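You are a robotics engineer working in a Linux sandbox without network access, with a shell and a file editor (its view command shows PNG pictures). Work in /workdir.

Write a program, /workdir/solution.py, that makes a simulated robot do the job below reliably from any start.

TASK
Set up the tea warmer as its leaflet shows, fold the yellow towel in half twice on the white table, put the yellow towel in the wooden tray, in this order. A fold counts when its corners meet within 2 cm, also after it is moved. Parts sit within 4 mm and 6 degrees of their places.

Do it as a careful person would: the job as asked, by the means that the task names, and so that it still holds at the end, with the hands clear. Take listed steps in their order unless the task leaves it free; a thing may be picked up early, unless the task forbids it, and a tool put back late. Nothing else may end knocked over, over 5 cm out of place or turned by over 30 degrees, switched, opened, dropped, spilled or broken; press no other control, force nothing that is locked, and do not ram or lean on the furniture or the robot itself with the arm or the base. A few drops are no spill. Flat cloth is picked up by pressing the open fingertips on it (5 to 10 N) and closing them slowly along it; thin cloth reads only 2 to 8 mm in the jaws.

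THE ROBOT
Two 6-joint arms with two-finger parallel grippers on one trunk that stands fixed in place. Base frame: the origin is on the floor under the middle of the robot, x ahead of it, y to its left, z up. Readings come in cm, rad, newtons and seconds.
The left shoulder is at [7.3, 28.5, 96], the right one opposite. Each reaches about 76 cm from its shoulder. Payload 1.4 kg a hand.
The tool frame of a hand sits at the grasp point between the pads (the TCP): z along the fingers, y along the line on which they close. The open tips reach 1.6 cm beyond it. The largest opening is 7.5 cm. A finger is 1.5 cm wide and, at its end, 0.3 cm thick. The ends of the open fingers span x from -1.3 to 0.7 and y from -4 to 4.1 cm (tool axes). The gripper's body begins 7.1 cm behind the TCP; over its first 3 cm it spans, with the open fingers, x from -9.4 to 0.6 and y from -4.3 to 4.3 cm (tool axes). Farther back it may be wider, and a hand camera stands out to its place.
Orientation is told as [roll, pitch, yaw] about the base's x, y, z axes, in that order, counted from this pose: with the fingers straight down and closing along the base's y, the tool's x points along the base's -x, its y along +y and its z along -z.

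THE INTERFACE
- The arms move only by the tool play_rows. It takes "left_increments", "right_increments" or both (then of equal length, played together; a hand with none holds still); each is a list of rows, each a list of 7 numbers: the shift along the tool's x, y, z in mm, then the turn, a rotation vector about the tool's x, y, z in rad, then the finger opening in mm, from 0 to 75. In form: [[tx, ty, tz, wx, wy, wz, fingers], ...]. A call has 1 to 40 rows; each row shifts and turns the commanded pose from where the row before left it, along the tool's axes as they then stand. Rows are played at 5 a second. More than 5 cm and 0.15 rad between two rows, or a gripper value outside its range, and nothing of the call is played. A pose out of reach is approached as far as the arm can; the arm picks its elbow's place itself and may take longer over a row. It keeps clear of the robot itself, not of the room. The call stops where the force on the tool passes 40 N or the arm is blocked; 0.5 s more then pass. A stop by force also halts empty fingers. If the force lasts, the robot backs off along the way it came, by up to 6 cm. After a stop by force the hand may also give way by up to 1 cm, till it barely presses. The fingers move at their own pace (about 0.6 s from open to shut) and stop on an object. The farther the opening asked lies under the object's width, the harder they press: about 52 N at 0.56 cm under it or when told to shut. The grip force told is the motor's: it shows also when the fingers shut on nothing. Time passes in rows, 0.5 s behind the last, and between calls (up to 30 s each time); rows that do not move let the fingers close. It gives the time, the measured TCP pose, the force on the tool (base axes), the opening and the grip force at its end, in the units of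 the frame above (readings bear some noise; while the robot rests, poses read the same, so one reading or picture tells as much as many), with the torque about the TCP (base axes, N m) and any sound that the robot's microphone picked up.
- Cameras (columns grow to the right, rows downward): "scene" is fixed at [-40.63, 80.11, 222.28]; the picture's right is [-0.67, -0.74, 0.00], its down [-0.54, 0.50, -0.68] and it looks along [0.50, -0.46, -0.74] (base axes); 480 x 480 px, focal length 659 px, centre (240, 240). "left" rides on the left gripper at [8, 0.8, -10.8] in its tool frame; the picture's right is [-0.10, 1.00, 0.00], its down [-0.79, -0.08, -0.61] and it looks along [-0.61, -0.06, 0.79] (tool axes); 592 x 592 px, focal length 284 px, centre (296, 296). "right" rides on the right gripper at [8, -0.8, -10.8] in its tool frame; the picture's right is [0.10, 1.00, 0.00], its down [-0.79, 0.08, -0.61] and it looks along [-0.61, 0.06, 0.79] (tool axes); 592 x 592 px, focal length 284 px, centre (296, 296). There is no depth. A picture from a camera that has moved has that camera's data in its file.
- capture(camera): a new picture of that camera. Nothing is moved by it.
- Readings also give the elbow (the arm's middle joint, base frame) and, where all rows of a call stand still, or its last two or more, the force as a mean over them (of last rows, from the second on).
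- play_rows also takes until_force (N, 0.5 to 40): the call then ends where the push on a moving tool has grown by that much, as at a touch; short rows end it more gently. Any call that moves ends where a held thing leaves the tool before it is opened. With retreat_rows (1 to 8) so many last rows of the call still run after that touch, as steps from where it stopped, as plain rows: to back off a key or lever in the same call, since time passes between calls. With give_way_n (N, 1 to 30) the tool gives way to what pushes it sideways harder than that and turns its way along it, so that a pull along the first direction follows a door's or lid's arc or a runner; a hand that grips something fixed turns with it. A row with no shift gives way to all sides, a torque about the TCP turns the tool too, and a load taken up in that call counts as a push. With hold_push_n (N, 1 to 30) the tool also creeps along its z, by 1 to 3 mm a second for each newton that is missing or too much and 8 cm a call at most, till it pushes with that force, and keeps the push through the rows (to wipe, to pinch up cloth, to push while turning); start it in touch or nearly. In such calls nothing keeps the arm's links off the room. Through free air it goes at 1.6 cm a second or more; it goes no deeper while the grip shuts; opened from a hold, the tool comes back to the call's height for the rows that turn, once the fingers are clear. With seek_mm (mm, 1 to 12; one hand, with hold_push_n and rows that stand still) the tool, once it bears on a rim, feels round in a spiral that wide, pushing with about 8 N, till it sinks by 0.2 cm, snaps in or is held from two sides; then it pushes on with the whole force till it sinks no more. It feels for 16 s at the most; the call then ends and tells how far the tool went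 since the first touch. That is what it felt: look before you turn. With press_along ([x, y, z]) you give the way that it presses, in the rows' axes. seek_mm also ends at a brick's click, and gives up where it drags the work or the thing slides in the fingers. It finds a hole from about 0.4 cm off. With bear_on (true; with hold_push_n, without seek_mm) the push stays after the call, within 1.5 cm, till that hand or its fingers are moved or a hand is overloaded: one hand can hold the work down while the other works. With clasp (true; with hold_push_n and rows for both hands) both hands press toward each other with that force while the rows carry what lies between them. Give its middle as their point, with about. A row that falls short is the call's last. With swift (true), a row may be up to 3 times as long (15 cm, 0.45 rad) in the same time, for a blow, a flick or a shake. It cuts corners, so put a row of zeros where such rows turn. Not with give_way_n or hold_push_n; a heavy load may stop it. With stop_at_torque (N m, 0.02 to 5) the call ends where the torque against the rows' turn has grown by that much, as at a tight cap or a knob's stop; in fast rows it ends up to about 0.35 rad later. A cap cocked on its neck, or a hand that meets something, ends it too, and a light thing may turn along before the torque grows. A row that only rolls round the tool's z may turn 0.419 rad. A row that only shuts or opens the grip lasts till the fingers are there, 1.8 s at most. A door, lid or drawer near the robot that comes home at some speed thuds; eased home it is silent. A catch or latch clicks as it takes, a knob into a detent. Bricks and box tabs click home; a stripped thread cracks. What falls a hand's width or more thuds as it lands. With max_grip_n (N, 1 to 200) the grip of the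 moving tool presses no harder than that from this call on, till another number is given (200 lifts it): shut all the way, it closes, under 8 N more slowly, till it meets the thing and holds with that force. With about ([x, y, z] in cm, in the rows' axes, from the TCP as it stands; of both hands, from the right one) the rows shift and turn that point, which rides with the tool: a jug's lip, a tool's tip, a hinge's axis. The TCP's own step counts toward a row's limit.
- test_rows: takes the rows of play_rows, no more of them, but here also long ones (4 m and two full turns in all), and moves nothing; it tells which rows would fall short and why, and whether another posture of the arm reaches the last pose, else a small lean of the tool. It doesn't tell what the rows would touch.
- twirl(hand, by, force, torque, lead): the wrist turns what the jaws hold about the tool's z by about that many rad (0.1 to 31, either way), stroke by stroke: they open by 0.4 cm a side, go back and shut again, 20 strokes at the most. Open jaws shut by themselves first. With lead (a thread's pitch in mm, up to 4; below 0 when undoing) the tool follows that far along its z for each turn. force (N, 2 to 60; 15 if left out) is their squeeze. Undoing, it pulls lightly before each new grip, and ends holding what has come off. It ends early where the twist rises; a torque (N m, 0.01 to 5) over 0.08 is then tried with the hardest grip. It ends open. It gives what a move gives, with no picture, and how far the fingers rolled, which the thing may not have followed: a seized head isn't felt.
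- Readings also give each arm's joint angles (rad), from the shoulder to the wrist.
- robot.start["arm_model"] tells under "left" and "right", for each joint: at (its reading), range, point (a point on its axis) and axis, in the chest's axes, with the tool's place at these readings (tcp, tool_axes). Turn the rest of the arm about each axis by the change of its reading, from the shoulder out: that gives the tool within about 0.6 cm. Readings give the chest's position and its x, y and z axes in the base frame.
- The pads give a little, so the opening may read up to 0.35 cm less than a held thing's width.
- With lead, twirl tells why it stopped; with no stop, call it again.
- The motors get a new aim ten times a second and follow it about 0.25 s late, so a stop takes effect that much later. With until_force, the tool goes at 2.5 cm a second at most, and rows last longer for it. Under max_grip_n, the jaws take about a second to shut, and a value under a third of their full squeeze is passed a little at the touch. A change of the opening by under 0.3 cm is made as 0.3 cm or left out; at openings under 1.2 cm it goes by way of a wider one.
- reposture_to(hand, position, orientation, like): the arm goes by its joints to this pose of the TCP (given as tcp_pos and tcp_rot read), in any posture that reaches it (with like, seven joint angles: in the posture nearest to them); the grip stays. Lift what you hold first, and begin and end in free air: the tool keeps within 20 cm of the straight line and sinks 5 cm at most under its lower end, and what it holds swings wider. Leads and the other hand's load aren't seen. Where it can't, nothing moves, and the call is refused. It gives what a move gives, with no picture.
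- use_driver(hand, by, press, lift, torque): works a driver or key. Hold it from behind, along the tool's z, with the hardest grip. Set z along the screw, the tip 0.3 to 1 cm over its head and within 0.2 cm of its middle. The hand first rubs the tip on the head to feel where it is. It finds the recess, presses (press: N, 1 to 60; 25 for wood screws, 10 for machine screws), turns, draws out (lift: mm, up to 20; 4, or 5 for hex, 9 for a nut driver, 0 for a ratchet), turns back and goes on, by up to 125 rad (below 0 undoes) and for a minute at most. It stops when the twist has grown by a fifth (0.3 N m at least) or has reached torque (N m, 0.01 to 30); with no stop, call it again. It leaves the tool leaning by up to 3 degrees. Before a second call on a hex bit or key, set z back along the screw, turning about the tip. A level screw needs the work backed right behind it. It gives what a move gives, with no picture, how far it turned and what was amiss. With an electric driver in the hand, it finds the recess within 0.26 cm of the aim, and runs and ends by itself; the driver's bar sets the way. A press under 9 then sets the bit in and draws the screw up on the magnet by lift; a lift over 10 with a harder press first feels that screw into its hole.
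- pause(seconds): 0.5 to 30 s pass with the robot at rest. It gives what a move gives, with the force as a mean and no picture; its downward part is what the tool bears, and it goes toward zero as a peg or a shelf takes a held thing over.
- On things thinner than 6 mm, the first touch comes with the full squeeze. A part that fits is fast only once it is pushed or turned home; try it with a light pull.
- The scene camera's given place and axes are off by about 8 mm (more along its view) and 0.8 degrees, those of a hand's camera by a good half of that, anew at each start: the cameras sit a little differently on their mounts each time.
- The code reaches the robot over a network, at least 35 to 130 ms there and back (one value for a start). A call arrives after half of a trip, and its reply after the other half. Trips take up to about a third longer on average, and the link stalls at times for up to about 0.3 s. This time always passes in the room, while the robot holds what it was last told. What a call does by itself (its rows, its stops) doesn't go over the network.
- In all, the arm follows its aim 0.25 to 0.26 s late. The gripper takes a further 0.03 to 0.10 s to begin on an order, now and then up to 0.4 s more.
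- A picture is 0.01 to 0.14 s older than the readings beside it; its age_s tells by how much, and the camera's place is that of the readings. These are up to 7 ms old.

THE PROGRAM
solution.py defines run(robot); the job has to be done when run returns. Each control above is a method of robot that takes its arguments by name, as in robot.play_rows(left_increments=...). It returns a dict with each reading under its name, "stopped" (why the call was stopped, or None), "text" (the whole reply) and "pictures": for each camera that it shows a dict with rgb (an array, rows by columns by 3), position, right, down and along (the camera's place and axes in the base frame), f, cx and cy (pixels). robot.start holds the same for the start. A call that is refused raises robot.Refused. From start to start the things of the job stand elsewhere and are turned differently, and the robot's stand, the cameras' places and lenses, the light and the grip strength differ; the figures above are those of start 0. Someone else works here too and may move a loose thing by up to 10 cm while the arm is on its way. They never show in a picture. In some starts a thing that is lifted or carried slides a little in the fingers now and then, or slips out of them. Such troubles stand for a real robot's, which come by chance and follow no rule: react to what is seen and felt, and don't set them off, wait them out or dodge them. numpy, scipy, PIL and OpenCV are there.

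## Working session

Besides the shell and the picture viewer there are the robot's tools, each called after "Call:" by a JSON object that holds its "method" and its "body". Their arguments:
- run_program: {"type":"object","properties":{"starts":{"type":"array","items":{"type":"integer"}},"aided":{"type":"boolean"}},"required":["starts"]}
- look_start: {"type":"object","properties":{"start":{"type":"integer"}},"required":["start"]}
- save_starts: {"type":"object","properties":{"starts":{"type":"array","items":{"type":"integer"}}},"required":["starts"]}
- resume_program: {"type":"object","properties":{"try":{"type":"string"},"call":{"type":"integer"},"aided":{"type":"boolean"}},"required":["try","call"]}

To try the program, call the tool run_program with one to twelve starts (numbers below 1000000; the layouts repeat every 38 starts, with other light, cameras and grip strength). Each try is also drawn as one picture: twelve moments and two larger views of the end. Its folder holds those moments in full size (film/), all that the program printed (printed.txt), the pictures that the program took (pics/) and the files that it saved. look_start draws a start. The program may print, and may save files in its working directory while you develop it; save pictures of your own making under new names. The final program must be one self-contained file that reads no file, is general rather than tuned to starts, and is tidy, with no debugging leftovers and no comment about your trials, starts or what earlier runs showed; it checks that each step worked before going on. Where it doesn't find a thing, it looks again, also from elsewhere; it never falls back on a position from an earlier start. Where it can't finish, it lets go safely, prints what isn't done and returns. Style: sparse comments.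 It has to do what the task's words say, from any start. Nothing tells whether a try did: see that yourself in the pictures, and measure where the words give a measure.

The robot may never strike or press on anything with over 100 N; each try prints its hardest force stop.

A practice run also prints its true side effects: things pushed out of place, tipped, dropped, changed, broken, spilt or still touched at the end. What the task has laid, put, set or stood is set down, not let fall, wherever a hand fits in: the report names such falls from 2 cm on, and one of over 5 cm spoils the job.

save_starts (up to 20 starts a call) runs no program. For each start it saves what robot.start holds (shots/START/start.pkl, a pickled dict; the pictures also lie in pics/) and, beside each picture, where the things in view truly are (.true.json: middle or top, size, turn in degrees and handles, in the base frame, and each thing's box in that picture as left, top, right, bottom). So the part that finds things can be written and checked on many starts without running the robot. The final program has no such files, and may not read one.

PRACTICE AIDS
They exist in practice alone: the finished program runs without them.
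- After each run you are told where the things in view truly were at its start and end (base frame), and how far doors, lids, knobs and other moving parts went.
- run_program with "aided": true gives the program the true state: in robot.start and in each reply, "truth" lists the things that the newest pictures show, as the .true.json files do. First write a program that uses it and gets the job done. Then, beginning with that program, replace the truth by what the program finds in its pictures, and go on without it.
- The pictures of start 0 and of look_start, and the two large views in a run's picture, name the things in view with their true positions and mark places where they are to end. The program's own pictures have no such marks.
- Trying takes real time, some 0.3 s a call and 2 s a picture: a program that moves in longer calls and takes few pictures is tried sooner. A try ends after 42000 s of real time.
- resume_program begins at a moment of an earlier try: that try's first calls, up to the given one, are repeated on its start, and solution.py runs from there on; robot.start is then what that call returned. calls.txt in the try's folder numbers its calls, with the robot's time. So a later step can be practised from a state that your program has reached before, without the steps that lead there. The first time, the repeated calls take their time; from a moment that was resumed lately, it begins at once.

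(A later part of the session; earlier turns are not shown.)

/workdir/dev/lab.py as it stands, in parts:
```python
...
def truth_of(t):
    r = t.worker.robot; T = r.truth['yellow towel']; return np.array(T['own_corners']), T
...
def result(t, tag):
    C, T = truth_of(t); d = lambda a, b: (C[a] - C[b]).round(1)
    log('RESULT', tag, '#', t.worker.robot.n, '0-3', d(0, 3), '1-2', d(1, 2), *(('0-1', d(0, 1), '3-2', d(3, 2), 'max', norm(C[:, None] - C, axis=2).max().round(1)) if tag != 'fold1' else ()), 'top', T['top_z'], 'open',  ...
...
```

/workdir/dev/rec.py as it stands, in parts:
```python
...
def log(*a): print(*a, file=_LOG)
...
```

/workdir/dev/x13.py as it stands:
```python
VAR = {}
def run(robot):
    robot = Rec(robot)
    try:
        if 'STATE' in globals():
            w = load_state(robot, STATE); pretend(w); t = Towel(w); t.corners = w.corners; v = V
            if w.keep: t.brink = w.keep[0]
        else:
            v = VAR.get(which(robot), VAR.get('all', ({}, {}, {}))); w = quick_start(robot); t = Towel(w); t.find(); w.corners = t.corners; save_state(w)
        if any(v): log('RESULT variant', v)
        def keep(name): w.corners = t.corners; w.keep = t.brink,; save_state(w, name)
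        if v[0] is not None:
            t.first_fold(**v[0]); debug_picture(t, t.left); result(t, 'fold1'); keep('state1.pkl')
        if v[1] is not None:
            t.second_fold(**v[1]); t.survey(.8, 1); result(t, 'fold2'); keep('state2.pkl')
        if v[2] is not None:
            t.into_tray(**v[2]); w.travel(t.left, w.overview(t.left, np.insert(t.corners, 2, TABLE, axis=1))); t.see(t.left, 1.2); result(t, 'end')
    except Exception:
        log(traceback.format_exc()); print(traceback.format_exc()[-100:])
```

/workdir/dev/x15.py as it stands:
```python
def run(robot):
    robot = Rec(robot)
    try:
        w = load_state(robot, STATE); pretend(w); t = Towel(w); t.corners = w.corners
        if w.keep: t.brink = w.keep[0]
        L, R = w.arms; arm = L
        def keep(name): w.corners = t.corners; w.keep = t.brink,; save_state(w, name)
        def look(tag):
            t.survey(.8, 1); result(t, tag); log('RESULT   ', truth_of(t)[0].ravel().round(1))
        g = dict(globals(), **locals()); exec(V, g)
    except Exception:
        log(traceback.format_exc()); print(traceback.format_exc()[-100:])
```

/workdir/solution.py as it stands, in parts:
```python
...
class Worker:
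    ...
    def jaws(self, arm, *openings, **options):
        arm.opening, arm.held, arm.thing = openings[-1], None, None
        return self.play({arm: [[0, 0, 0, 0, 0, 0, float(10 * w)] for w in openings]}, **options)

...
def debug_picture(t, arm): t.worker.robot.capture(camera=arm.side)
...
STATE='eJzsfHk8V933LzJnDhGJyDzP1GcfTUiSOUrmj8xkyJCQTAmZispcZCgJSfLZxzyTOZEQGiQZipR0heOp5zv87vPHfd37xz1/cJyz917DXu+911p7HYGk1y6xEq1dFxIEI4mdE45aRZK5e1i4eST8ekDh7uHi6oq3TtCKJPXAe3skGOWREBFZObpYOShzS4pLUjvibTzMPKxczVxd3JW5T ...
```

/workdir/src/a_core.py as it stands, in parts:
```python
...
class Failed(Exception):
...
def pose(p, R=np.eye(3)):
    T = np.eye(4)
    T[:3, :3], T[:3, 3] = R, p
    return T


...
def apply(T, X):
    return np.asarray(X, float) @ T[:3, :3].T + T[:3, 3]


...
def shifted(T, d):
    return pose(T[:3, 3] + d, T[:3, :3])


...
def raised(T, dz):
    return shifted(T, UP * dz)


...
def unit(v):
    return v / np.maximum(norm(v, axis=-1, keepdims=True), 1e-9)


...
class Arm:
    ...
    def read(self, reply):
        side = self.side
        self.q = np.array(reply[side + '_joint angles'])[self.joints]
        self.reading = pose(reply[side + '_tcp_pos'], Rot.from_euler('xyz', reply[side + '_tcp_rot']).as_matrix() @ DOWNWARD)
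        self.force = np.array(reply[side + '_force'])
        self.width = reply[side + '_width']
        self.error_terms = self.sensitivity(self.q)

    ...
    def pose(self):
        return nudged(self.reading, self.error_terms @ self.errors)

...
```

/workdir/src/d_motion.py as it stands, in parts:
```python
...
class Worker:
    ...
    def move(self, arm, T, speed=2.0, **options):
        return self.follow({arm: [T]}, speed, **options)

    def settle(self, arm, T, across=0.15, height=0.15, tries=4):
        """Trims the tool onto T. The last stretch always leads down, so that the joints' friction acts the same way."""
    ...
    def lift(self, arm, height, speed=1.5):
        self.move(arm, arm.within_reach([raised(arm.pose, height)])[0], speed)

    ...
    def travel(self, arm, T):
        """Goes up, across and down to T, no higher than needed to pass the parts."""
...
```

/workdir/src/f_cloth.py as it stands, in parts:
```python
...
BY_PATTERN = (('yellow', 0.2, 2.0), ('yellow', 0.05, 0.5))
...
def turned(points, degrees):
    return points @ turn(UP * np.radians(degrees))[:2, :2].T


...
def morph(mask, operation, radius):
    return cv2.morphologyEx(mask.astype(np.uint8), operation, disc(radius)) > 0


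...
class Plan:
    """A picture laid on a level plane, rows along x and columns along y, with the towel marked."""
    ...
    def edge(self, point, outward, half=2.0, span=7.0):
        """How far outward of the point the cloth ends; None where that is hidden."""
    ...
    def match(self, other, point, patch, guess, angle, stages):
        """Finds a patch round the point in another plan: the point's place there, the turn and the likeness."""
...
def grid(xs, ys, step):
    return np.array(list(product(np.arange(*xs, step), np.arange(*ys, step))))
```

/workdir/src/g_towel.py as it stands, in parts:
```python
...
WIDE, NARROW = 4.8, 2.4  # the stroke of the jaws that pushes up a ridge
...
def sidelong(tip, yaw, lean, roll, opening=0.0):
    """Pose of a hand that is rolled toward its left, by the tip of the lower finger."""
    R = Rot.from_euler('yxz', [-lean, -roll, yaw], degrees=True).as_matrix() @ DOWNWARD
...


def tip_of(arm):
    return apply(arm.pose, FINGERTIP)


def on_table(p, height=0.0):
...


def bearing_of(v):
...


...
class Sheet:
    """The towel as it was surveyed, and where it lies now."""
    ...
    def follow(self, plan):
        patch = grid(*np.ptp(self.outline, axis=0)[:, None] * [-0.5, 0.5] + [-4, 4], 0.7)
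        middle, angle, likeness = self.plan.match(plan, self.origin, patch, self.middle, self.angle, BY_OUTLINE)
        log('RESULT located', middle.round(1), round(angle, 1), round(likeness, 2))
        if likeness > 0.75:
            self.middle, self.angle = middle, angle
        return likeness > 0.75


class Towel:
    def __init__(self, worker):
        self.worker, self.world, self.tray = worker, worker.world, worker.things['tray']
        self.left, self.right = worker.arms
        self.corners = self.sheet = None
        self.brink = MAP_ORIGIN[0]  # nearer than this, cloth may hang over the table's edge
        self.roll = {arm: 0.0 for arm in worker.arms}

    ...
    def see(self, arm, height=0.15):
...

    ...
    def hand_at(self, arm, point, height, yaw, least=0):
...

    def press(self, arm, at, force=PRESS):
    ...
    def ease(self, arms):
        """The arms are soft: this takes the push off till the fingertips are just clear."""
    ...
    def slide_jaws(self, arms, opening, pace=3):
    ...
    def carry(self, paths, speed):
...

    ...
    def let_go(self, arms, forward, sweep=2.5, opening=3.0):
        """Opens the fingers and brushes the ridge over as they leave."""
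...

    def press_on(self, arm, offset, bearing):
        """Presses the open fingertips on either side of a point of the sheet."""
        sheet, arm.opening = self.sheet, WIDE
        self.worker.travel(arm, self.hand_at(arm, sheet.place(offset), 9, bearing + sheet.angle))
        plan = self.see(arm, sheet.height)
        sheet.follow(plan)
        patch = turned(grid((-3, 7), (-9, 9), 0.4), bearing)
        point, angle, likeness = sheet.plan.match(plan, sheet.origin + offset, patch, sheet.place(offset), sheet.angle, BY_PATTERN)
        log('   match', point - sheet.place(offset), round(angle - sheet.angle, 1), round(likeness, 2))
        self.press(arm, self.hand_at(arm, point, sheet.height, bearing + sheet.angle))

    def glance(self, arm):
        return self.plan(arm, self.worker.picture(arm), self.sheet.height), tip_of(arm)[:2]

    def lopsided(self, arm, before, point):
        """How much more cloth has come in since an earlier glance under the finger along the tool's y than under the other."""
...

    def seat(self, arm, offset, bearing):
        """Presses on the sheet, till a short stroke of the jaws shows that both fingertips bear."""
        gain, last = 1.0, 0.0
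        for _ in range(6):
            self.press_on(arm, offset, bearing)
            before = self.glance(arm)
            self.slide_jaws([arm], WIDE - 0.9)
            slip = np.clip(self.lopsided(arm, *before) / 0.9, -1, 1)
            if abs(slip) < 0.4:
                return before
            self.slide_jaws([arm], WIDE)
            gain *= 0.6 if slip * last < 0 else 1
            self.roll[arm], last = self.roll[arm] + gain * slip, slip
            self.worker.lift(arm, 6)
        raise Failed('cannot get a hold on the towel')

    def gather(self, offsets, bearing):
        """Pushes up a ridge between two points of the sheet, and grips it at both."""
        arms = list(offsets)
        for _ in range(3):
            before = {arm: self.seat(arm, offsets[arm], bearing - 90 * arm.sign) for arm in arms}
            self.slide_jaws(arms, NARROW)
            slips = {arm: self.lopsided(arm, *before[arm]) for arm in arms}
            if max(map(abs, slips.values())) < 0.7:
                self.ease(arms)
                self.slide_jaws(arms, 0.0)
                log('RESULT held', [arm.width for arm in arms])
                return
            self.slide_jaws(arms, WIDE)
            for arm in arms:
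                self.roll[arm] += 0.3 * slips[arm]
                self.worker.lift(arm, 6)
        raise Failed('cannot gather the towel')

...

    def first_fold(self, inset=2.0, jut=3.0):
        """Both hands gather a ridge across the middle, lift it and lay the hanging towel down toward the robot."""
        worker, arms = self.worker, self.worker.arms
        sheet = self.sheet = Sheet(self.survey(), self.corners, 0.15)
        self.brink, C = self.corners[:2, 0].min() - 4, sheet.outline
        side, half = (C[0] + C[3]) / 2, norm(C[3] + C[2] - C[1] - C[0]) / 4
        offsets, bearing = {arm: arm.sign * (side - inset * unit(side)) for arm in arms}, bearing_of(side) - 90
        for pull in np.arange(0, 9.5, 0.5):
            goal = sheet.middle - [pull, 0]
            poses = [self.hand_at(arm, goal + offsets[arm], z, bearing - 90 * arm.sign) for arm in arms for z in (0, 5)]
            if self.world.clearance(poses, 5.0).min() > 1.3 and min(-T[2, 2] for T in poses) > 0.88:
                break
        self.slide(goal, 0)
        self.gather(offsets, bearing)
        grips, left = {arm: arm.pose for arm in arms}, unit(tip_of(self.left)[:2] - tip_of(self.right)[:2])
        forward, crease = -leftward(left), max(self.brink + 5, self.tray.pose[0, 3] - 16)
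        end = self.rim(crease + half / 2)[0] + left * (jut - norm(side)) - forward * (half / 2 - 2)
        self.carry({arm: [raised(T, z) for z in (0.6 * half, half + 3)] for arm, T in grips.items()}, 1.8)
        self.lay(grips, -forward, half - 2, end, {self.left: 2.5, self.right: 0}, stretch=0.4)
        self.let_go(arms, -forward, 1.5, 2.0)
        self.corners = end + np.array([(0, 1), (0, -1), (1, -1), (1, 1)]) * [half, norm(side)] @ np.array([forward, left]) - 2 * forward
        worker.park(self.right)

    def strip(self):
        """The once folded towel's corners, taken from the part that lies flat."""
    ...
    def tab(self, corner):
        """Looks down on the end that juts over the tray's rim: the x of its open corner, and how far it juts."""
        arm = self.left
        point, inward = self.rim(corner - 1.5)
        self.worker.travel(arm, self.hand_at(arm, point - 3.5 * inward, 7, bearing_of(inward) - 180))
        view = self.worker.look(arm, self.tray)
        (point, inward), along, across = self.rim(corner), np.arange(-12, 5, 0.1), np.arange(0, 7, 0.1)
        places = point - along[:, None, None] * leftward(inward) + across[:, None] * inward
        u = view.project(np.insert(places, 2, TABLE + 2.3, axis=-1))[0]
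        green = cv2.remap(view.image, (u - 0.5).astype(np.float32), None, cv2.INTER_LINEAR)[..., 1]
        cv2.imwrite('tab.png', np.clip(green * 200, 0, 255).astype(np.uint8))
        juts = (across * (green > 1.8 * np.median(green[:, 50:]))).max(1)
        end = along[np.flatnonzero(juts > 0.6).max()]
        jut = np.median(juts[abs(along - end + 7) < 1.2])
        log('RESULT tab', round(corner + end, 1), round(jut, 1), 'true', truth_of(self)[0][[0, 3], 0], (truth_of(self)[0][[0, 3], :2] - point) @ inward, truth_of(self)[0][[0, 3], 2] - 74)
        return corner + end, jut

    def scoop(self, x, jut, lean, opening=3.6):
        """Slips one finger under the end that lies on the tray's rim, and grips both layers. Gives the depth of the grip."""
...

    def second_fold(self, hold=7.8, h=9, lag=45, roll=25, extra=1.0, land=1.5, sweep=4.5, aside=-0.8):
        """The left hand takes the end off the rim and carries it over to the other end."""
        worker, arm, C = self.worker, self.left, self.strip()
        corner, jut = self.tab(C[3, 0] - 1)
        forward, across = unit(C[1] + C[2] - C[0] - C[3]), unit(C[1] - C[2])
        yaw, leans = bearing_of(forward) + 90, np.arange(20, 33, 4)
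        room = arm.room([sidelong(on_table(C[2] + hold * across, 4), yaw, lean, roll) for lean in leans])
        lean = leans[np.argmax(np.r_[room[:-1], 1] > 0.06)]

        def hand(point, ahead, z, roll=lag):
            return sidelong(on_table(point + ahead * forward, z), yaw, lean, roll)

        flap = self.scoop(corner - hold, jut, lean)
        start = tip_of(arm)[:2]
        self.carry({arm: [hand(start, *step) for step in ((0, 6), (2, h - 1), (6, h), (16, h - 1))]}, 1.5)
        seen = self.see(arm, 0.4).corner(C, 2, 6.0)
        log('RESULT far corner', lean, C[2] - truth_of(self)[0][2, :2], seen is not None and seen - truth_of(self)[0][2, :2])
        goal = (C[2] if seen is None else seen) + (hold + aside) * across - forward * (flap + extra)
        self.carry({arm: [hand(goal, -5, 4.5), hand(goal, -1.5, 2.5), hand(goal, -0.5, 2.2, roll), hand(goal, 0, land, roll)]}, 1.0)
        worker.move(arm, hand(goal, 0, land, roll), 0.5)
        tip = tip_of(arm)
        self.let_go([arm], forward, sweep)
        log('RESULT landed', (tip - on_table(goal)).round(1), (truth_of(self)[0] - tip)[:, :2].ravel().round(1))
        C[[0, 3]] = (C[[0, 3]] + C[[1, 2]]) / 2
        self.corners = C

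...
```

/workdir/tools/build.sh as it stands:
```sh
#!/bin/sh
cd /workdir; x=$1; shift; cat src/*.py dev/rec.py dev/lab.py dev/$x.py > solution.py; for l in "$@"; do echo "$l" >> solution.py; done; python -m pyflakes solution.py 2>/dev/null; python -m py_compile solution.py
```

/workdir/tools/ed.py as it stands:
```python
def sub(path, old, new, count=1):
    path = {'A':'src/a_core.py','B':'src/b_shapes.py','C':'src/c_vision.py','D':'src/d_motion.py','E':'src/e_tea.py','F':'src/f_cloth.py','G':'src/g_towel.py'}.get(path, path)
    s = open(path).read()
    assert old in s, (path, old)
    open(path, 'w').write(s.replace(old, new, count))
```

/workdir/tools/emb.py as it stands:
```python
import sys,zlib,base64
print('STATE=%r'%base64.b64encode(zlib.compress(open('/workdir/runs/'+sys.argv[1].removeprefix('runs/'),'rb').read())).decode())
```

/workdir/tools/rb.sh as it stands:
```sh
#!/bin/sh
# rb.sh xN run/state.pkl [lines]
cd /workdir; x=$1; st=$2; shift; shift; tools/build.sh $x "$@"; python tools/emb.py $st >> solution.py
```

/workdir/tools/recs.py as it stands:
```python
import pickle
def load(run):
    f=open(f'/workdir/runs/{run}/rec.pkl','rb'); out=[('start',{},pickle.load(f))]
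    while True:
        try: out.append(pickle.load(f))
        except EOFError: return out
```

View /workdir/view/m.png

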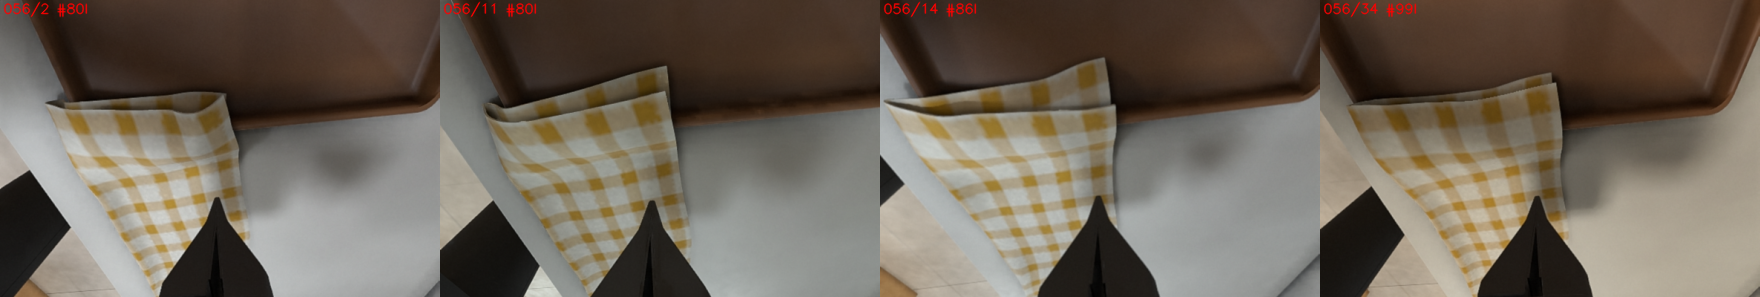

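```bash
cd /workdir && cp src/g_towel.py dev/g_towel_056.txt && python - <<'EOF'
import sys; sys.path.insert(0,'tools')
from ed import sub
s=open('src/g_towel.py').read()
def repl(start,end,new):
    global s
    i=s.index(start); j=s.index(end,i) if end else len(s)
    s=s[:i]+new+s[j:]
repl("    def press_on(self","    def glance(",'''    def press_on(self, arm, offset, bearing, bias):
        """Presses the open fingertips on either side of a point of the sheet."""
        sheet, arm.opening = self.sheet, WIDE
        self.worker.travel(arm, self.hand_at(arm, sheet.place(offset), 9, bearing + sheet.angle))
        plan = self.see(arm, sheet.height)
        sheet.follow(plan)
        point = sheet.spot(plan, offset, sheet.place(offset), bearing)
        self.worker.move(arm, self.hand_at(arm, point, 3, bearing + sheet.angle))
        point = sheet.spot(self.glance(arm)[0], offset, point, bearing)
        self.press(arm, self.hand_at(arm, point + bias, sheet.height, bearing + sheet.angle))
        return point

''')
repl("    def seat(self","    def gather(",'''    def seat(self, arm, offset, bearing):
        """Presses on the sheet, till the place is right and a short stroke of the jaws shows that both fingertips bear."""
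        gain, last, bias = 1.0, 0.0, np.zeros(2)
        for _ in range(8):
            point = self.press_on(arm, offset, bearing, bias)
            plan, tip = self.glance(arm)
            miss = self.sheet.spot(plan, offset, point, bearing) - tip
            log('RESULT miss', arm.side, miss, bias)
            if abs(miss @ arm.pose[:2, 1]) > 0.45:
                bias = np.clip(bias + 0.7 * miss, -1, 1)
            else:
                self.slide_jaws([arm], WIDE - 0.9)
                slip = np.clip(self.lopsided(arm, plan, tip) / 0.9, -1, 1)
                if abs(slip) < 0.4:
                    return plan, tip
                self.slide_jaws([arm], WIDE)
                gain *= 0.6 if slip * last < 0 else 1
                self.roll[arm], last = self.roll[arm] + gain * slip, slip
            self.worker.lift(arm, 6)
        raise Failed('cannot get a hold on the towel')

''')
s=s.replace('''        return likeness > 0.75

''','''        return likeness > 0.75

    def spot(self, plan, offset, guess, bearing):
        """Where the check pattern shows that point of the sheet to be."""
        patch = turned(grid((-3, 7), (-9, 9), 0.4), bearing)
        point, angle, likeness = self.plan.match(plan, self.origin + offset, patch, guess, self.angle, BY_PATTERN)
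        log('   match', point - guess, round(angle - self.angle, 1), round(likeness, 2))
        return point

''',1)
s=s.replace("inset=2.0, jut=3.0","inset=2.0, jut=2.5")
repl("        green = cv2.remap(","        log('RESULT tab'",'''        r, g, b = cv2.split(cv2.remap(view.image, (u - 0.5).astype(np.float32), None, cv2.INTER_LINEAR))
        cloth = r - g - 0.55 * ((r + g) / 2 - b) < 0.025 * (r + g + b)
        cv2.imwrite('tab.png', np.uint8(cloth) * 255)
        juts = 0.1 * cloth.sum(1)
        end = along[np.argmax(np.r_[((juts < 0.5) & (along > -5))[:-1], True])]
        jut = np.median(juts[abs(along - end + 7) < 1.2])
''')
s=s.replace("np.arange(-12, 5, 0.1), np.arange(0, 7, 0.1)","np.arange(-12, 5, 0.1), np.arange(0, 5, 0.1)")
repl("    def second_fold(",None,'''    def overhang(self, arm, forward, hold, guess):
        """How far beyond the fingertips the held flap will end, by its stripes right under the camera."""
        sheet, (plan, tip) = self.sheet, (self.see(arm, 1.3), tip_of(arm)[:2])
        C, back = sheet.outline, (tip - apply(arm.pose, arm.mount[:3, 3])[:2]) @ forward
        left = unit(C[0] + C[3])
        point, angle = C[0] + hold * unit(C[3] - C[0]) - (back + guess) * left, bearing_of(forward) - bearing_of(left)
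        place, turn_, likeness = sheet.plan.match(plan, sheet.origin + point, grid((-2, 5), (-3.5, 3.5), 0.25), tip - back * forward, angle, BY_PATTERN)
        beyond = (place + turned(C[0] - point, angle) - tip) @ forward
        log('RESULT overhang', round(guess, 1), round(beyond, 2), (place - tip + back * forward).round(2), round(turn_ - angle), round(likeness, 2), 'back', round(back, 1))
        return beyond if likeness > 0.5 else guess

    def second_fold(self, hold=7.8, h=9, lag=45, roll=15, extra=0.3, land=1.5, sweep=4.5, aside=-0.8, stroke=1.6):
        """The left hand takes the end off the rim and carries it over to the other end."""
        worker, arm, C = self.worker, self.left, self.strip()
        corner, jut = self.tab(C[3, 0] - 1)
        forward, across = unit(C[1] + C[2] - C[0] - C[3]), unit(C[1] - C[2])
        yaw, leans = bearing_of(forward) + 90, np.arange(20, 37, 4)
        room = arm.room([sidelong(on_table(C[2] + hold * across, 4), yaw, lean, roll) for lean in leans])
        lean = leans[np.argmax(np.r_[room[:-1], 1] > 0.06)]

        def hand(point, ahead, z, roll=lag):
            return sidelong(on_table(point + ahead * forward, z), yaw, lean, roll)

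        flap = self.scoop(corner - hold, jut, min(lean, 32)) + extra
        start = tip_of(arm)[:2]
        self.carry({arm: [hand(start, *step) for step in ((0, 6), (2, h - 1), (6, h), (16, h - 1))]}, 1.5)
        seen = self.see(arm, 0.4).corner(C, 2, 6.0)
        log('RESULT far corner', lean, C[2] - truth_of(self)[0][2, :2], seen is not None and seen - truth_of(self)[0][2, :2])
        end = (C[2] if seen is None else seen) + (hold + aside) * across
        self.carry({arm: [hand(end, -flap - 5, 4.5), hand(end, -flap - 1.8, 2.3)]}, 1.0)
        flap = self.overhang(arm, forward, hold + aside, flap)
        goal = end - forward * (flap + 0.2)
        self.carry({arm: [hand(goal, -0.2, 2.3)]}, 0.5)
        self.overhang(arm, forward, hold + aside, flap)
        self.carry({arm: [hand(goal, 0, 2.1, roll), hand(goal, 0, land, roll)]}, 1.0)
        tip = tip_of(arm)
        self.let_go([arm], forward, sweep)
        log('RESULT landed', (tip - on_table(goal)).round(1), (truth_of(self)[0] - tip)[:, :2].ravel().round(1))
        result(self, 'released')
        arm.opening, edge = 0.0, end - (hold + aside - 2) * across
        self.carry({arm: [hand(edge, ahead, z, roll + 15) for ahead, z in ((-1, 7), (-8, 6), (-7, stroke + 0.3), (0.5, stroke), (1.5, 6))]}, 1.2)
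        C[[0, 3]] = (C[[0, 3]] + C[[1, 2]]) / 2
        self.corners = C

    def into_tray(self, roll=50, inside=1.3, opening=3.6, high=5.5, final=17.7):
        """Takes the folded towel by its last crease and draws it over the rim."""
        worker, arm, C = self.worker, self.left, self.corners
        out, point = unit(C[0] + C[3] - C[1] - C[2]), (C[0] + C[3]) / 2
        arm.opening, yaw, lean = opening, bearing_of(out) - 90, 15
        worker.travel(arm, self.hand_at(arm, point - out * 5, 9, yaw - 90))
        point = point + out * self.see(arm, 1.0).edge(point, out)

        def hand(beyond, z):
            return sidelong(on_table(point + out * beyond, z), yaw, lean, roll, opening)

        worker.travel(arm, hand(2, 5))
        worker.move(arm, hand(1.2, 2))
        worker.settle(arm, hand(1.2, 0.3), 0.2, 0.1)
        worker.move(arm, hand(-inside, 0.3), 0.5)
        self.slide_jaws([arm], 0.0, 2)
        log('RESULT taken', arm.width); result(self, 'taken')
        middle = self.tray.pose[0, 3]
        rim, inward = self.rim(np.clip(point[0], middle - 3, middle + 3))

        def over(u, z, roll):
            return sidelong(on_table(rim + u * inward, z), bearing_of(inward) - 90, lean, roll)

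        self.carry({arm: [raised(arm.pose, 1), over(-7, 3, roll), over(-2, high, roll), over(8, high, roll)]}, 1.2)
        result(self, 'on rim')
        self.carry({arm: [over(final + 0.8, high - 0.5, roll)]}, 1.2)
        result(self, 'inside')
        self.carry({arm: [over(final + 0.2, 3, 25), over(final, 1.6, 20)]}, 1.0)
        self.slide_jaws([arm], 1.6, 1)
        self.carry({arm: [shifted(arm.pose, np.r_[inward * u, z]) for u, z in ((0.5, 1.5), (3, 4), (4, 8))]}, 1.0)
        log('RESULT tail', ((truth_of(self)[0][:, :2] - rim) @ inward).round(1), truth_of(self)[0][:, 2] - 74)
        self.corners = self.tray.pose[:2, 3] + turned(np.array([(-9, 8), (-9, -8), (9, -8), (9, 8)]), bearing_of(inward) - 90)
''')
open('src/g_towel.py','w').write(s)
x=open('dev/x13.py').read()
x=x.replace("if w.keep: t.brink = w.keep[0]","unkeep(t, w)").replace("w.keep = t.brink,;","w.keep = t.brink, pack_sheet(t.sheet);")
open('dev/x13.py','w').write(x)
x=open('dev/x15.py').read()
x=x.replace("if w.keep: t.brink = w.keep[0]","unkeep(t, w)").replace("w.keep = t.brink,;","w.keep = t.brink, pack_sheet(t.sheet);")
open('dev/x15.py','w').write(x)
open('dev/lab.py','a').write('''def pack_sheet(s):
    if s is None: return None
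    d = dict(s.__dict__); p = d.pop('plan'); d['_plan'] = dict(seen=p.seen, cloth=p.cloth, yellow=np.uint8(np.clip(p.yellow * morph(p.cloth, cv2.MORPH_DILATE, 1) * 40, 0, 255))); return d
def unkeep(t, w):
    if w.keep: t.brink = w.keep[0]
    if w.keep and len(w.keep) > 1 and w.keep[1]:
        d = dict(w.keep[1]); p = Plan.__new__(Plan); p.__dict__.update(d.pop('_plan')); p.yellow = p.yellow / 40.; t.sheet = Sheet.__new__(Sheet); t.sheet.__dict__.update(d, plan=p)
''')
EOF
tools/build.sh x13
```

```text
(no output)
```

Call:
{"method": "run_program", "body": {"starts": [2,11,14,34], "aided": true}}

```text
start 2: the program ran to its end; ended at 235 s after 132 calls; force stops 0; side effects: none; picture: runs/058_start2/film.png
truly, at the start (base frame, cm): green tea warmer middle [54.0, -24.5, 76.5], turned -45.0 degrees; tealight middle [42.3, -26.7, 74.8], turned -85.0 degrees; cross grate middle [37.0, -39.5, 74.6], turned -41.0 degrees; green teapot middle [51.7, -51.4, 78.4], turned -172.0 degrees; ginger piece middle [34.2, -28.8, 74.8], turned -87.0 degrees; steel infuser middle [51.6, -36.6, 77.0], turned -94.0 degrees; blooming tea ball middle [39.9, -19.5, 76.0], turned -99.0 degrees; green teapot lid middle [35.8, -56.7, 75.9], turned -76.0 degrees; yellow towel middle [51.5, 2.9, 74.1], its own corners [[35.4, 21.2, 74.2], [36.6, -15.0, 74.3], [66.7, -14.9, 74.1], [65.5, 21.4, 74.1]], 100% lying open; white table top [56.5, -8.0, 74.0], turned -90.0 degrees; towel tray top [52.9, 33.0, 74.5], turned -1.0 degrees; little dish middle [39.9, -19.5, 74.6], turned -99.0 degrees; gingerbread roof middle [31.5, -80.5, 75.2], turned 0.0 degrees; lower tree half middle [45.5, -76.1, 78.7], turned -90.0 degrees; gingerbread fence middle [40.5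, -80.5, 76.9], turned -90.0 degrees; wooden tray middle [52.9, 33.0, 75.2], turned -1.0 degrees
truly, at the end (base frame, cm): green tea warmer middle [54.0, -24.5, 76.5], turned -45.0 degrees; tealight middle [42.3, -26.7, 74.8], turned -85.0 degrees; cross grate middle [37.0, -39.5, 74.6], turned -41.0 degrees; green teapot middle [51.7, -51.4, 78.4], turned -172.0 degrees; ginger piece middle [34.2, -28.8, 74.8], turned -87.0 degrees; steel infuser middle [51.6, -36.6, 77.0], turned -94.0 degrees; blooming tea ball middle [39.9, -19.5, 76.0], turned -99.0 degrees; green teapot lid middle [35.8, -56.7, 75.9], turned -76.0 degrees; yellow towel middle [50.8, 35.0, 75.2], its own corners [[59.4, 28.3, 75.2], [58.7, 27.0, 74.6], [58.8, 26.4, 74.7], [58.6, 28.3, 75.0]], 26% lying open; white table top [56.5, -8.0, 74.0], turned -90.0 degrees; towel tray top [52.9, 33.0, 74.5], turned -1.0 degrees; wooden tray middle [52.9, 33.0, 75.2], turned -1.0 degrees; little dish middle [39.9, -19.5, 74.6], turned -99.0 degrees

start 11: the program ran to its end; ended at 229 s after 130 calls; force stops 0; side effects: tea ginger on the floor; picture: runs/058_start11/film.png
truly, at the start (base frame, cm): green tea warmer middle [44.0, -19.5, 76.5], turned -45.0 degrees; tealight middle [37.9, -31.7, 74.8], turned -74.0 degrees; cross grate middle [27.9, -30.7, 74.6], turned -36.0 degrees; green teapot middle [43.2, -45.3, 78.4], turned -175.0 degrees; ginger piece middle [24.6, -0.9, 74.8], turned 162.0 degrees; steel infuser middle [49.0, -32.6, 77.0], turned -64.0 degrees; blooming tea ball middle [26.6, -15.7, 76.0], turned -91.0 degrees; green teapot lid middle [26.5, -48.2, 75.9], turned -22.0 degrees; yellow towel middle [41.5, 7.9, 74.1], its own corners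 [[25.4, 26.2, 74.2], [26.6, -10.0, 74.3], [56.7, -9.9, 74.1], [55.5, 26.4, 74.1]], 100% lying open; white table top [46.5, -3.0, 74.0], turned -90.0 degrees; towel tray top [41.5, 38.5, 74.5], turned 0.0 degrees; lower tree half middle [35.5, -71.1, 78.7], turned -90.0 degrees; gingerbread fence middle [30.5, -75.5, 76.9], turned -90.0 degrees; little dish middle [26.6, -15.7, 74.6], turned -91.0 degrees; gingerbread roof middle [21.5, -75.5, 75.2], turned 0.0 degrees; wooden tray middle [41.5, 38.5, 75.2], turned 0.0 degrees
truly, at the end (base frame, cm):

start 14: the program ran to its end; ended at 228 s after 130 calls; force stops 0; side effects: none; picture: runs/058_start14/film.png
truly, at the start (base frame, cm): green tea warmer middle [59.0, -34.5, 76.5], turned -45.0 degrees; tealight middle [46.3, -37.3, 74.8], turned -87.0 degrees; cross grate middle [43.6, -50.5, 74.6], turned -55.0 degrees; green teapot middle [58.9, -57.0, 78.4], turned 180.0 degrees; ginger piece middle [39.8, -37.5, 74.8], turned -94.0 degrees; steel infuser middle [61.5, -45.6, 77.0], turned -91.0 degrees; blooming tea ball middle [43.3, -29.8, 76.0], turned -103.0 degrees; green teapot lid middle [43.6, -65.8, 75.9], turned -176.0 degrees; yellow towel middle [56.5, -7.1, 74.1], its own corners [[40.4, 11.2, 74.2], [41.6, -25.0, 74.3], [71.7, -24.9, 74.1], [70.5, 11.4, 74.1]], 100% lying open; white table top [61.5, -18.0, 74.0], turned -90.0 degrees; towel tray top [56.5, 23.5, 74.5], turned 0.0 degrees; little dish middle [43.3, -29.8, 74.6], turned -103.0 degrees; wooden tray middle [56.5, 23.5, 75.2], turned 0.0 degrees
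truly, at the end (base frame, cm): green tea warmer middle [59.0, -34.5, 76.5], turned -45.0 degrees; tealight middle [46.3, -37.3, 74.8], turned -87.0 degrees; cross grate middle [43.6, -50.5, 74.6], turned -55.0 degrees; green teapot middle [58.9, -57.0, 78.4], turned 180.0 degrees; ginger piece middle [39.8, -37.5, 74.8], turned -94.0 degrees; steel infuser middle [61.5, -45.6, 77.0], turned -91.0 degrees; blooming tea ball middle [43.3, -29.8, 76.0], turned -103.0 degrees; green teapot lid middle [43.6, -65.8, 75.9], turned -176.0 degrees; yellow towel middle [53.2, 25.5, 75.1], its own corners [[60.9, 16.7, 75.3], [60.4, 18.4, 74.6], [60.7, 17.6, 74.7], [60.9, 16.6, 75.0]], 27% lying open; white table top [61.5, -18.0, 74.0], turned -90.0 degrees; towel tray top [56.5, 23.6, 74.5], turned 0.0 degrees; wooden tray middle [56.5, 23.6, 75.2], turned 0.0 degrees; little dish middle [43.3, -29.8, 74.6], turned -103.0 degrees

start 34: the program ran to its end; ended at 235 s after 135 calls; force stops 0; side effects: none; picture: runs/058_start34/film.png
truly, at the start (base frame, cm): green tea warmer middle [59.0, -14.5, 76.5], turned -45.0 degrees; tealight middle [46.7, -18.7, 74.8], turned -90.0 degrees; cross grate middle [43.4, -26.0, 74.6], turned -40.0 degrees; green teapot middle [58.9, -37.0, 78.4], turned 180.0 degrees; ginger piece middle [47.7, -27.3, 74.8], turned -78.0 degrees; steel infuser middle [58.0, -25.5, 77.0], turned -90.0 degrees; blooming tea ball middle [45.4, -9.0, 76.0], turned -86.0 degrees; green teapot lid middle [42.7, -44.3, 75.9], turned 121.0 degrees; yellow towel middle [56.5, 12.9, 74.1], its own corners [[40.4, 31.2, 74.2], [41.6, -5.0, 74.3], [71.7, -4.9, 74.1], [70.5, 31.4, 74.1]], 100% lying open; white table top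 [61.5, 2.0, 74.0], turned -90.0 degrees; towel tray top [54.1, 43.7, 74.5], turned 1.0 degrees; gingerbread roof middle [36.5, -70.5, 75.2], turned 0.0 degrees; little dish middle [45.4, -9.0, 74.6], turned -86.0 degrees; lower tree half middle [50.5, -66.1, 78.7], turned -90.0 degrees; gingerbread fence middle [45.5, -70.5, 76.9], turned -90.0 degrees; pointed tree half middle [50.5, -74.9, 79.0], turned -90.0 degrees
truly, at the end (base frame, cm): green tea warmer middle [59.0, -14.5, 76.5], turned -45.0 degrees; tealight middle [46.7, -18.7, 74.8], turned -90.0 degrees; cross grate middle [43.4, -26.0, 74.6], turned -40.0 degrees; green teapot middle [58.9, -37.0, 78.4], turned 180.0 degrees; ginger piece middle [47.7, -27.3, 74.8], turned -78.0 degrees; steel infuser middle [58.0, -25.5, 77.0], turned -90.0 degrees; blooming tea ball middle [45.4, -9.0, 76.0], turned -86.0 degrees; green teapot lid middle [42.7, -44.3, 75.9], turned 121.0 degrees; yellow towel middle [50.4, 46.4, 75.4], its own corners [[58.6, 39.4, 75.0], [58.3, 37.5, 74.6], [58.6, 36.0, 74.6], [55.0, 49.6, 74.9]], 28% lying open; white table top [61.5, 2.0, 74.0], turned -90.0 degrees; towel tray top [54.1, 43.7, 74.5], turned 1.0 degrees; wooden tray middle [54.1, 43.7, 75.2], turned 1.0 degrees; gingerbread roof middle [36.5, -70.5, 75.2], turned 0.0 degrees; lower tree half middle [50.5, -66.1, 78.7], turned -90.0 degrees; gingerbread fence middle [45.5, -70.5, 76.9], turned -90.0 degrees; little dish middle [45.4, -9.0, 74.6], turned -86.0 degrees
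```

```bash
cd /workdir && cat > tools/res.sh <<'EOF'
#!/bin/sh
# res.sh [run number] [pattern to drop]
cd /workdir; n=${1:-$(ls runs | tail -1 | cut -c1-3)}
for d in runs/${n}_*; do echo "== $d"; grep -E "^RESULT|Error|Failed|STATE" $d/dev.txt | grep -vE "${2:-located|fed|STATE}" | sed 's/^RESULT //; s/  */ /g; s/\[ /[/g; s/ \]/]/g' | cut -c1-170; done
EOF
chmod +x tools/res.sh; tools/res.sh
```

```text
== runs/058_start11
miss left [-0.3 -0.05] [0. 0.]
miss right [-0.09 -0.07] [0. 0.]
held [0.21, 0.2]
fold1 # 82 0-3 [-0.4 1.2 -2.1] 1-2 [0. 1. 0.] top 77.8 open 0.52
tab 40.6 2.3 true [39.2 39.6] [2.5 1.3] [1.7 3.8]
scooped 0.22 2.8 [6.5 2.4 0.9 6.9 0.6 1.]
far corner 20 [0.5 -1.35] [-0.2 0.03]
overhang 3.0 3.03 [1.35 0.15] -6 0.71 back 6.5
overhang 3.0 3.07 [1.4 0.1] -5 0.74 back 6.5
landed [-0.1 -0.1 1.4] [6.1 -2.8 7.3 -2.2 7.3 -3.2 6.5 -2.2]
released # 107 0-3 [-0.4 -0.6 0.4] 1-2 [0. 1. 0.] 0-1 [-1.2 -0.6 0.8] 3-2 [-0.8 1. 0.4] max 1.6 top 77.6 open 0.27
fold2 # 111 0-3 [-0.4 -0.6 0.4] 1-2 [0. 1. 0.] 0-1 [-1.2 -0.6 0.8] 3-2 [-0.8 1. 0.4] max 1.6 top 77.6 open 0.27
taken 0.5
taken # 119 0-3 [-0.3 -0.6 0.4] 1-2 [0. 1. -0.1] 0-1 [-1.2 -0.6 0.8] 3-2 [-0.9 1. 0.3] max 1.6 top 77.5 open 0.27
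on rim # 121 0-3 [0.1 0.1 0.2] 1-2 [0. 1. -0.1] 0-1 [-0.3 1.3 0.5] 3-2 [-0.4 2.2 0.2] max 2.4 top 80.7 open 0.27
inside # 123 0-3 [0.4 0.3 0.4] 1-2 [-0.1 0.5 -0.1] 0-1 [0. 2. 0.8] 3-2 [-0.5 2.2 0.3] max 2.6 top 80.1 open 0.27
tail [4.9 3. 2.5 4.7] [1.3 0.6 0.7 1.]
end # 130 0-3 [0.7 0.2 0.3] 1-2 [-0.2 0.5 -0.1] 0-1 [0.3 1.9 0.7] 3-2 [-0.6 2.2 0.3] max 2.5 top 78.0 open 0.26
== runs/058_start14
miss left [-0.04 -0.14] [0. 0.]
miss right [-0.16 -0.17] [0. 0.]
held [0.22, 0.2]
fold1 # 83 0-3 [-0.4 1. -2.] 1-2 [-0.2 1. 0.] top 78.0 open 0.54
tab 56.6 2.0 true [55.4 55.8] [1.86 0.86] [1.9 3.9]
scooped 0.24 2.4 [6.5 2.1 0.4 6.9 0.8 0.9]
far corner 36 [1.31 -1.23] [0.03 0.26]
overhang 2.8 1.78 [0.05 1.15] -2 0.64 back 4.5
overhang 1.8 1.72 [0.2 0.25] -4 0.68 back 4.5
landed [0.2 -0.3 2.] [6.2 -4.3 6.6 -0.9 6.8 -1.9 6.5 -4.3]
released # 108 0-3 [-0.3 0. 0.3] 1-2 [-0.2 1. -0.1] 0-1 [-0.4 -3.4 0.4] 3-2 [-0.3 -2.4 0.] max 3.4 top 76.9 open 0.28
fold2 # 112 0-3 [-0.3 0. 0.3] 1-2 [-0.2 1. -0.1] 0-1 [-0.4 -3.4 0.4] 3-2 [-0.3 -2.4 0.] max 3.4 top 76.9 open 0.28
taken 0.34
taken # 119 0-3 [-0.3 0.1 0.3] 1-2 [-0.2 1. -0.1] 0-1 [-0.3 -3.2 0.4] 3-2 [-0.2 -2.3 0.] max 3.3 top 77.3 open 0.27
on rim # 121 0-3 [-0.2 0.1 0.2] 1-2 [-0.3 1. 0.] 0-1 [0.2 -1.9 0.2] 3-2 [0.1 -1. 0.] max 2.0 top 80.9 open 0.26
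inside # 123 0-3 [-0.1 0.2 0.3] 1-2 [-0.3 0.8 -0.1] 0-1 [0.4 -1.6 0.7] 3-2 [0.2 -1. 0.3] max 1.9 top 80.3 open 0.26
tail [2.5 4.2 3.4 2.4] [1.3 0.6 0.7 1.]
end # 130 0-3 [0. 0.1 0.3] 1-2 [-0.3 0.8 -0.1] 0-1 [0.5 -1.7 0.7] 3-2 [0.2 -1. 0.3] max 1.9 top 77.7 open 0.27
== runs/058_start2
miss left [-0.23 -0.17] [0. 0.]
miss right [-0.09 -0.29] [0. 0.]
held [0.19, 0.19]
fold1 # 84 0-3 [0.6 1. -2.3] 1-2 [0. 0.9 -0.1] top 78.1 open 0.52
tab 52.5 2.1 true [50.9 50.3] [2.34 1.32] [1.8 4.1]
scooped 0.24 2.6 [6. 2.2 1. 5.5 1. 1.2]
far corner 20 [1.04 -1.53] [0.5 -0.14]
overhang 2.8 4.47 [1.75 -1.55] 2 0.8 back 7.4
overhang 4.5 4.54 [1.75 0.] 0 0.68 back 7.3
landed [0.3 -0.1 1.9] [6.2 -3.8 6.1 -3.8 6.1 -4.7 5.8 -3.7]
released # 109 0-3 [0.4 -0.1 0.3] 1-2 [0. 0.9 -0.1] 0-1 [0.1 0. 0.7] 3-2 [-0.3 1. 0.3] max 1.1 top 77.3 open 0.28
fold2 # 113 0-3 [0.4 -0.1 0.3] 1-2 [0. 0.9 -0.1] 0-1 [0.1 0. 0.7] 3-2 [-0.3 1. 0.3] max 1.1 top 77.3 open 0.28
taken 0.38
taken # 121 0-3 [0.4 -0.1 0.3] 1-2 [0. 0.9 -0.1] 0-1 [0.1 0. 0.7] 3-2 [-0.3 1. 0.3] max 1.1 top 77.4 open 0.27
on rim # 123 0-3 [0.7 0.1 0.2] 1-2 [0. 0.9 -0.1] 0-1 [0.6 1.2 0.6] 3-2 [-0.1 2. 0.3] max 2.2 top 80.7 open 0.26
inside # 125 0-3 [0.8 0.2 0.3] 1-2 [-0.1 0.6 -0.1] 0-1 [0.8 1.8 0.7] 3-2 [-0.1 2.2 0.3] max 2.6 top 80.4 open 0.26
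tail [5.3 3.9 3.3 5.2] [1.2 0.6 0.7 1.]
end # 132 0-3 [0.8 0. 0.2] 1-2 [-0.1 0.6 -0.1] 0-1 [0.7 1.3 0.6] 3-2 [-0.2 1.9 0.3] max 2.1 top 78.6 open 0.26
== runs/058_start34
miss left [-0.07 0.1] [0. 0.]
miss right [0.06 0.11] [0. 0.]
held [0.22, 0.22]
fold1 # 84 0-3 [-0.4 1.5 0.6] 1-2 [-0.3 1.3 0.] top 78.5 open 0.53
tab 55.4 1.2 true [54.8 55.2] [0.38 -1.12] [4.1 3.5]
scooped 0.18 1.6 [7.3 0. 0.7 7.7 -1. -0.4]
far corner 20 [1.25 -0.26] [0.01 0.82]
overhang 2.0 3.06 [0.25 -0.95] 2 0.39 back 7.4
overhang 2.0 2.68 [-0.1 -0.55] -3 0.4 back 7.4
landed [0.1 -0.2 1.7] [6.6 -1.8 6.4 -1.8 6.7 -3.2 5.3 10.4]
released # 112 0-3 [1.3 -12.2 0.2] 1-2 [-0.3 1.4 0.] 0-1 [0.2 0. 0.5] 3-2 [-1.4 13.6 0.3] max 13.7 top 77.8 open 0.28
fold2 # 116 0-3 [1.3 -12.2 0.2] 1-2 [-0.3 1.4 0.] 0-1 [0.2 0. 0.5] 3-2 [-1.4 13.6 0.3] max 13.7 top 77.8 open 0.28
taken 0.44
taken # 124 0-3 [1.6 -11.1 0.1] 1-2 [-0.3 1.3 0.] 0-1 [0.3 0.4 0.4] 3-2 [-1.6 12.8 0.3] max 12.9 top 77.9 open 0.27
on rim # 126 0-3 [3.2 -9.5 -3.] 1-2 [-0.4 1.5 0.] 0-1 [0.5 1.9 0.6] 3-2 [-3.1 12.9 3.6] max 13.7 top 81.3 open 0.27
inside # 128 0-3 [3.6 -9.9 -1.7] 1-2 [-0.4 1.6 0.] 0-1 [0.6 1.4 1.9] 3-2 [-3.4 12.9 3.6] max 13.8 top 81.5 open 0.26
tail [4.8 2.9 1.4 15.] [1. 0.6 0.6 0.9]
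end # 135 0-3 [3.6 -10.2 0.1] 1-2 [-0.3 1.5 0.] 0-1 [0.3 1.9 0.4] 3-2 [-3.6 13.6 0.3] max 14.1 top 78.6 open 0.28
```

```bash
cd /workdir && python - <<'EOF'
s=open('src/g_towel.py').read()
i=s.index("    def into_tray(")
s=s[:i]+'''    def into_tray(self, roll=5, inside=3.5, opening=5.5, high=5.0, final=15.4, force=3, drag=5, sweep=3.0):
        """Pinches the folded towel at its last crease and draws it over the rim."""
        worker, arm, C = self.worker, self.left, self.corners
        out, point = unit(C[0] + C[3] - C[1] - C[2]), (C[0] + C[3]) / 2
        arm.opening, yaw, lean = opening, bearing_of(out) - 90, 15
        worker.travel(arm, self.hand_at(arm, point - out * 5, 9, yaw - 90))
        point = point + out * self.see(arm, 1.0).edge(point, out)
        start = sidelong(on_table(point + out * (opening / 2 - inside), 0.5), yaw, lean, roll)
        worker.travel(arm, raised(start, 4))
        worker.move(arm, raised(start, 2.2))
        worker.settle(arm, raised(start, 0.9), 0.15, 0.4, 3)
        worker.jaws(arm, *[arm.opening] * 10, hold_push_n=force, press_along=(-start[2, :3]).tolist())
        debug_picture(self, arm)
        self.slide_jaws([arm], 2.0)
        debug_picture(self, arm)
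        self.ease([arm])
        self.slide_jaws([arm], 0.0)
        debug_picture(self, arm)
        log('RESULT taken', arm.width, (truth_of(self)[0][1] - tip_of(arm)).round(1)); result(self, 'taken')
        middle = self.tray.pose[0, 3]
        rim, inward = self.rim(np.clip(point[0], middle - 3, middle + 3))

        def over(u, z, roll=drag):
            return sidelong(on_table(rim + u * inward, z), bearing_of(inward) - 90, lean, roll)

        self.carry({arm: [raised(arm.pose, 1), over(-7, 3), over(-3, high), over(8, high)]}, 1.2)
        result(self, 'on rim')
        self.carry({arm: [over(final, high - 1)]}, 1.2)
        result(self, 'inside')
        self.carry({arm: [over(final, 1.4)]}, 1.0)
        self.slide_jaws([arm], 2.5, 1)
        self.carry({arm: [shifted(arm.pose, np.r_[inward * u, z]) for u, z in ((1.0, 0.5), (2, 2), (sweep + 1, 2.5), (sweep + 2, 8))]}, 1.0)
        log('RESULT tail', ((truth_of(self)[0][:, :2] - rim) @ inward).round(1), truth_of(self)[0][:, 2] - 74)
        self.corners = self.tray.pose[:2, 3] + turned(np.array([(-9, 8), (-9, -8), (9, -8), (9, 8)]), bearing_of(inward) - 90)
'''
open('src/g_towel.py','w').write(s)
EOF
cp runs/058_start2/solution.py dev/sol_058.txt; tools/rb.sh x13 058_start2/state2.pkl "V=(None,None,{})"
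```

```text
(no output)
```

Call:
{"method": "resume_program", "body": {"try": "058_start2", "call": 113, "aided": true}}

```text
start 2: the program ran to its end; ended at 239 s after 27 calls; force stops 0; side effects: none; picture: runs/059_start2/film.png
truly, at the start (base frame, cm): green tea warmer middle [54.0, -24.5, 76.5], turned -45.0 degrees; tealight middle [42.3, -26.7, 74.8], turned -85.0 degrees; cross grate middle [37.0, -39.5, 74.6], turned -41.0 degrees; green teapot middle [51.7, -51.4, 78.4], turned -172.0 degrees; ginger piece middle [34.2, -28.8, 74.8], turned -87.0 degrees; steel infuser middle [51.6, -36.6, 77.0], turned -94.0 degrees; blooming tea ball middle [39.9, -19.5, 76.0], turned -99.0 degrees; green teapot lid middle [35.8, -56.7, 75.9], turned -76.0 degrees; yellow towel middle [51.5, 2.9, 74.1], its own corners [[35.4, 21.2, 74.2], [36.6, -15.0, 74.3], [66.7, -14.9, 74.1], [65.5, 21.4, 74.1]], 100% lying open; white table top [56.5, -8.0, 74.0], turned -90.0 degrees; towel tray top [52.9, 33.0, 74.5], turned -1.0 degrees; little dish middle [39.9, -19.5, 74.6], turned -99.0 degrees; gingerbread roof middle [31.5, -80.5, 75.2], turned 0.0 degrees; lower tree half middle [45.5, -76.1, 78.7], turned -90.0 degrees; gingerbread fence middle [40.5, -80.5, 76.9], turned -90.0 degrees; wooden tray middle [52.9, 33.0, 75.2], turned -1.0 degrees
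truly, at the end (base frame, cm): green tea warmer middle [54.0, -24.5, 76.5], turned -45.0 degrees; tealight middle [42.3, -26.7, 74.8], turned -85.0 degrees; cross grate middle [37.0, -39.5, 74.6], turned -41.0 degrees; green teapot middle [51.7, -51.4, 78.4], turned -172.0 degrees; ginger piece middle [34.2, -28.8, 74.8], turned -87.0 degrees; steel infuser middle [51.6, -36.6, 77.0], turned -94.0 degrees; blooming tea ball middle [39.9, -19.5, 76.0], turned -99.0 degrees; green teapot lid middle [35.8, -56.7, 75.9], turned -76.0 degrees; yellow towel middle [50.2, 31.8, 75.1], its own corners [[58.3, 24.5, 75.6], [57.2, 23.1, 75.7], [57.3, 23.0, 76.8], [57.3, 24.5, 75.4]], 27% lying open; white table top [56.5, -8.0, 74.0], turned -90.0 degrees; towel tray top [52.9, 33.0, 74.5], turned -1.0 degrees; wooden tray middle [52.9, 33.0, 75.2], turned -1.0 degrees; little dish middle [39.9, -19.5, 74.6], turned -99.0 degrees
```

```bash
cd /workdir && tools/res.sh; python tools/pm.py 5 360 0,0,592,440 059_start2:114-200
```

```text
== runs/059_start2
taken 0.41 [5.4 -15.8 -1.]
taken # 129 0-3 [0.6 0.1 0.3] 1-2 [0. 0.9 -0.1] 0-1 [0.2 1. 0.7] 3-2 [-0.4 1.8 0.3] max 2.0 top 77.5 open 0.27
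on rim # 131 0-3 [0.8 0. 0.2] 1-2 [0. 0.9 -0.1] 0-1 [0.7 1.3 0.5] 3-2 [-0.1 2.2 0.2] max 2.3 top 80.7 open 0.26
inside # 133 0-3 [1. 0. 0.2] 1-2 [-0.1 0.2 -1.1] 0-1 [1.1 1.5 -0.1] 3-2 [0. 1.7 -1.4] max 2.3 top 79.6 open 0.25
tail [1.4 0. -0.1 1.4] [1.6 1.7 2.8 1.4]
end # 140 0-3 [1. 0. 0.2] 1-2 [-0.1 0.1 -1.1] 0-1 [1.1 1.4 -0.1] 3-2 [0. 1.5 -1.4] max 2.2 top 77.3 open 0.27
```

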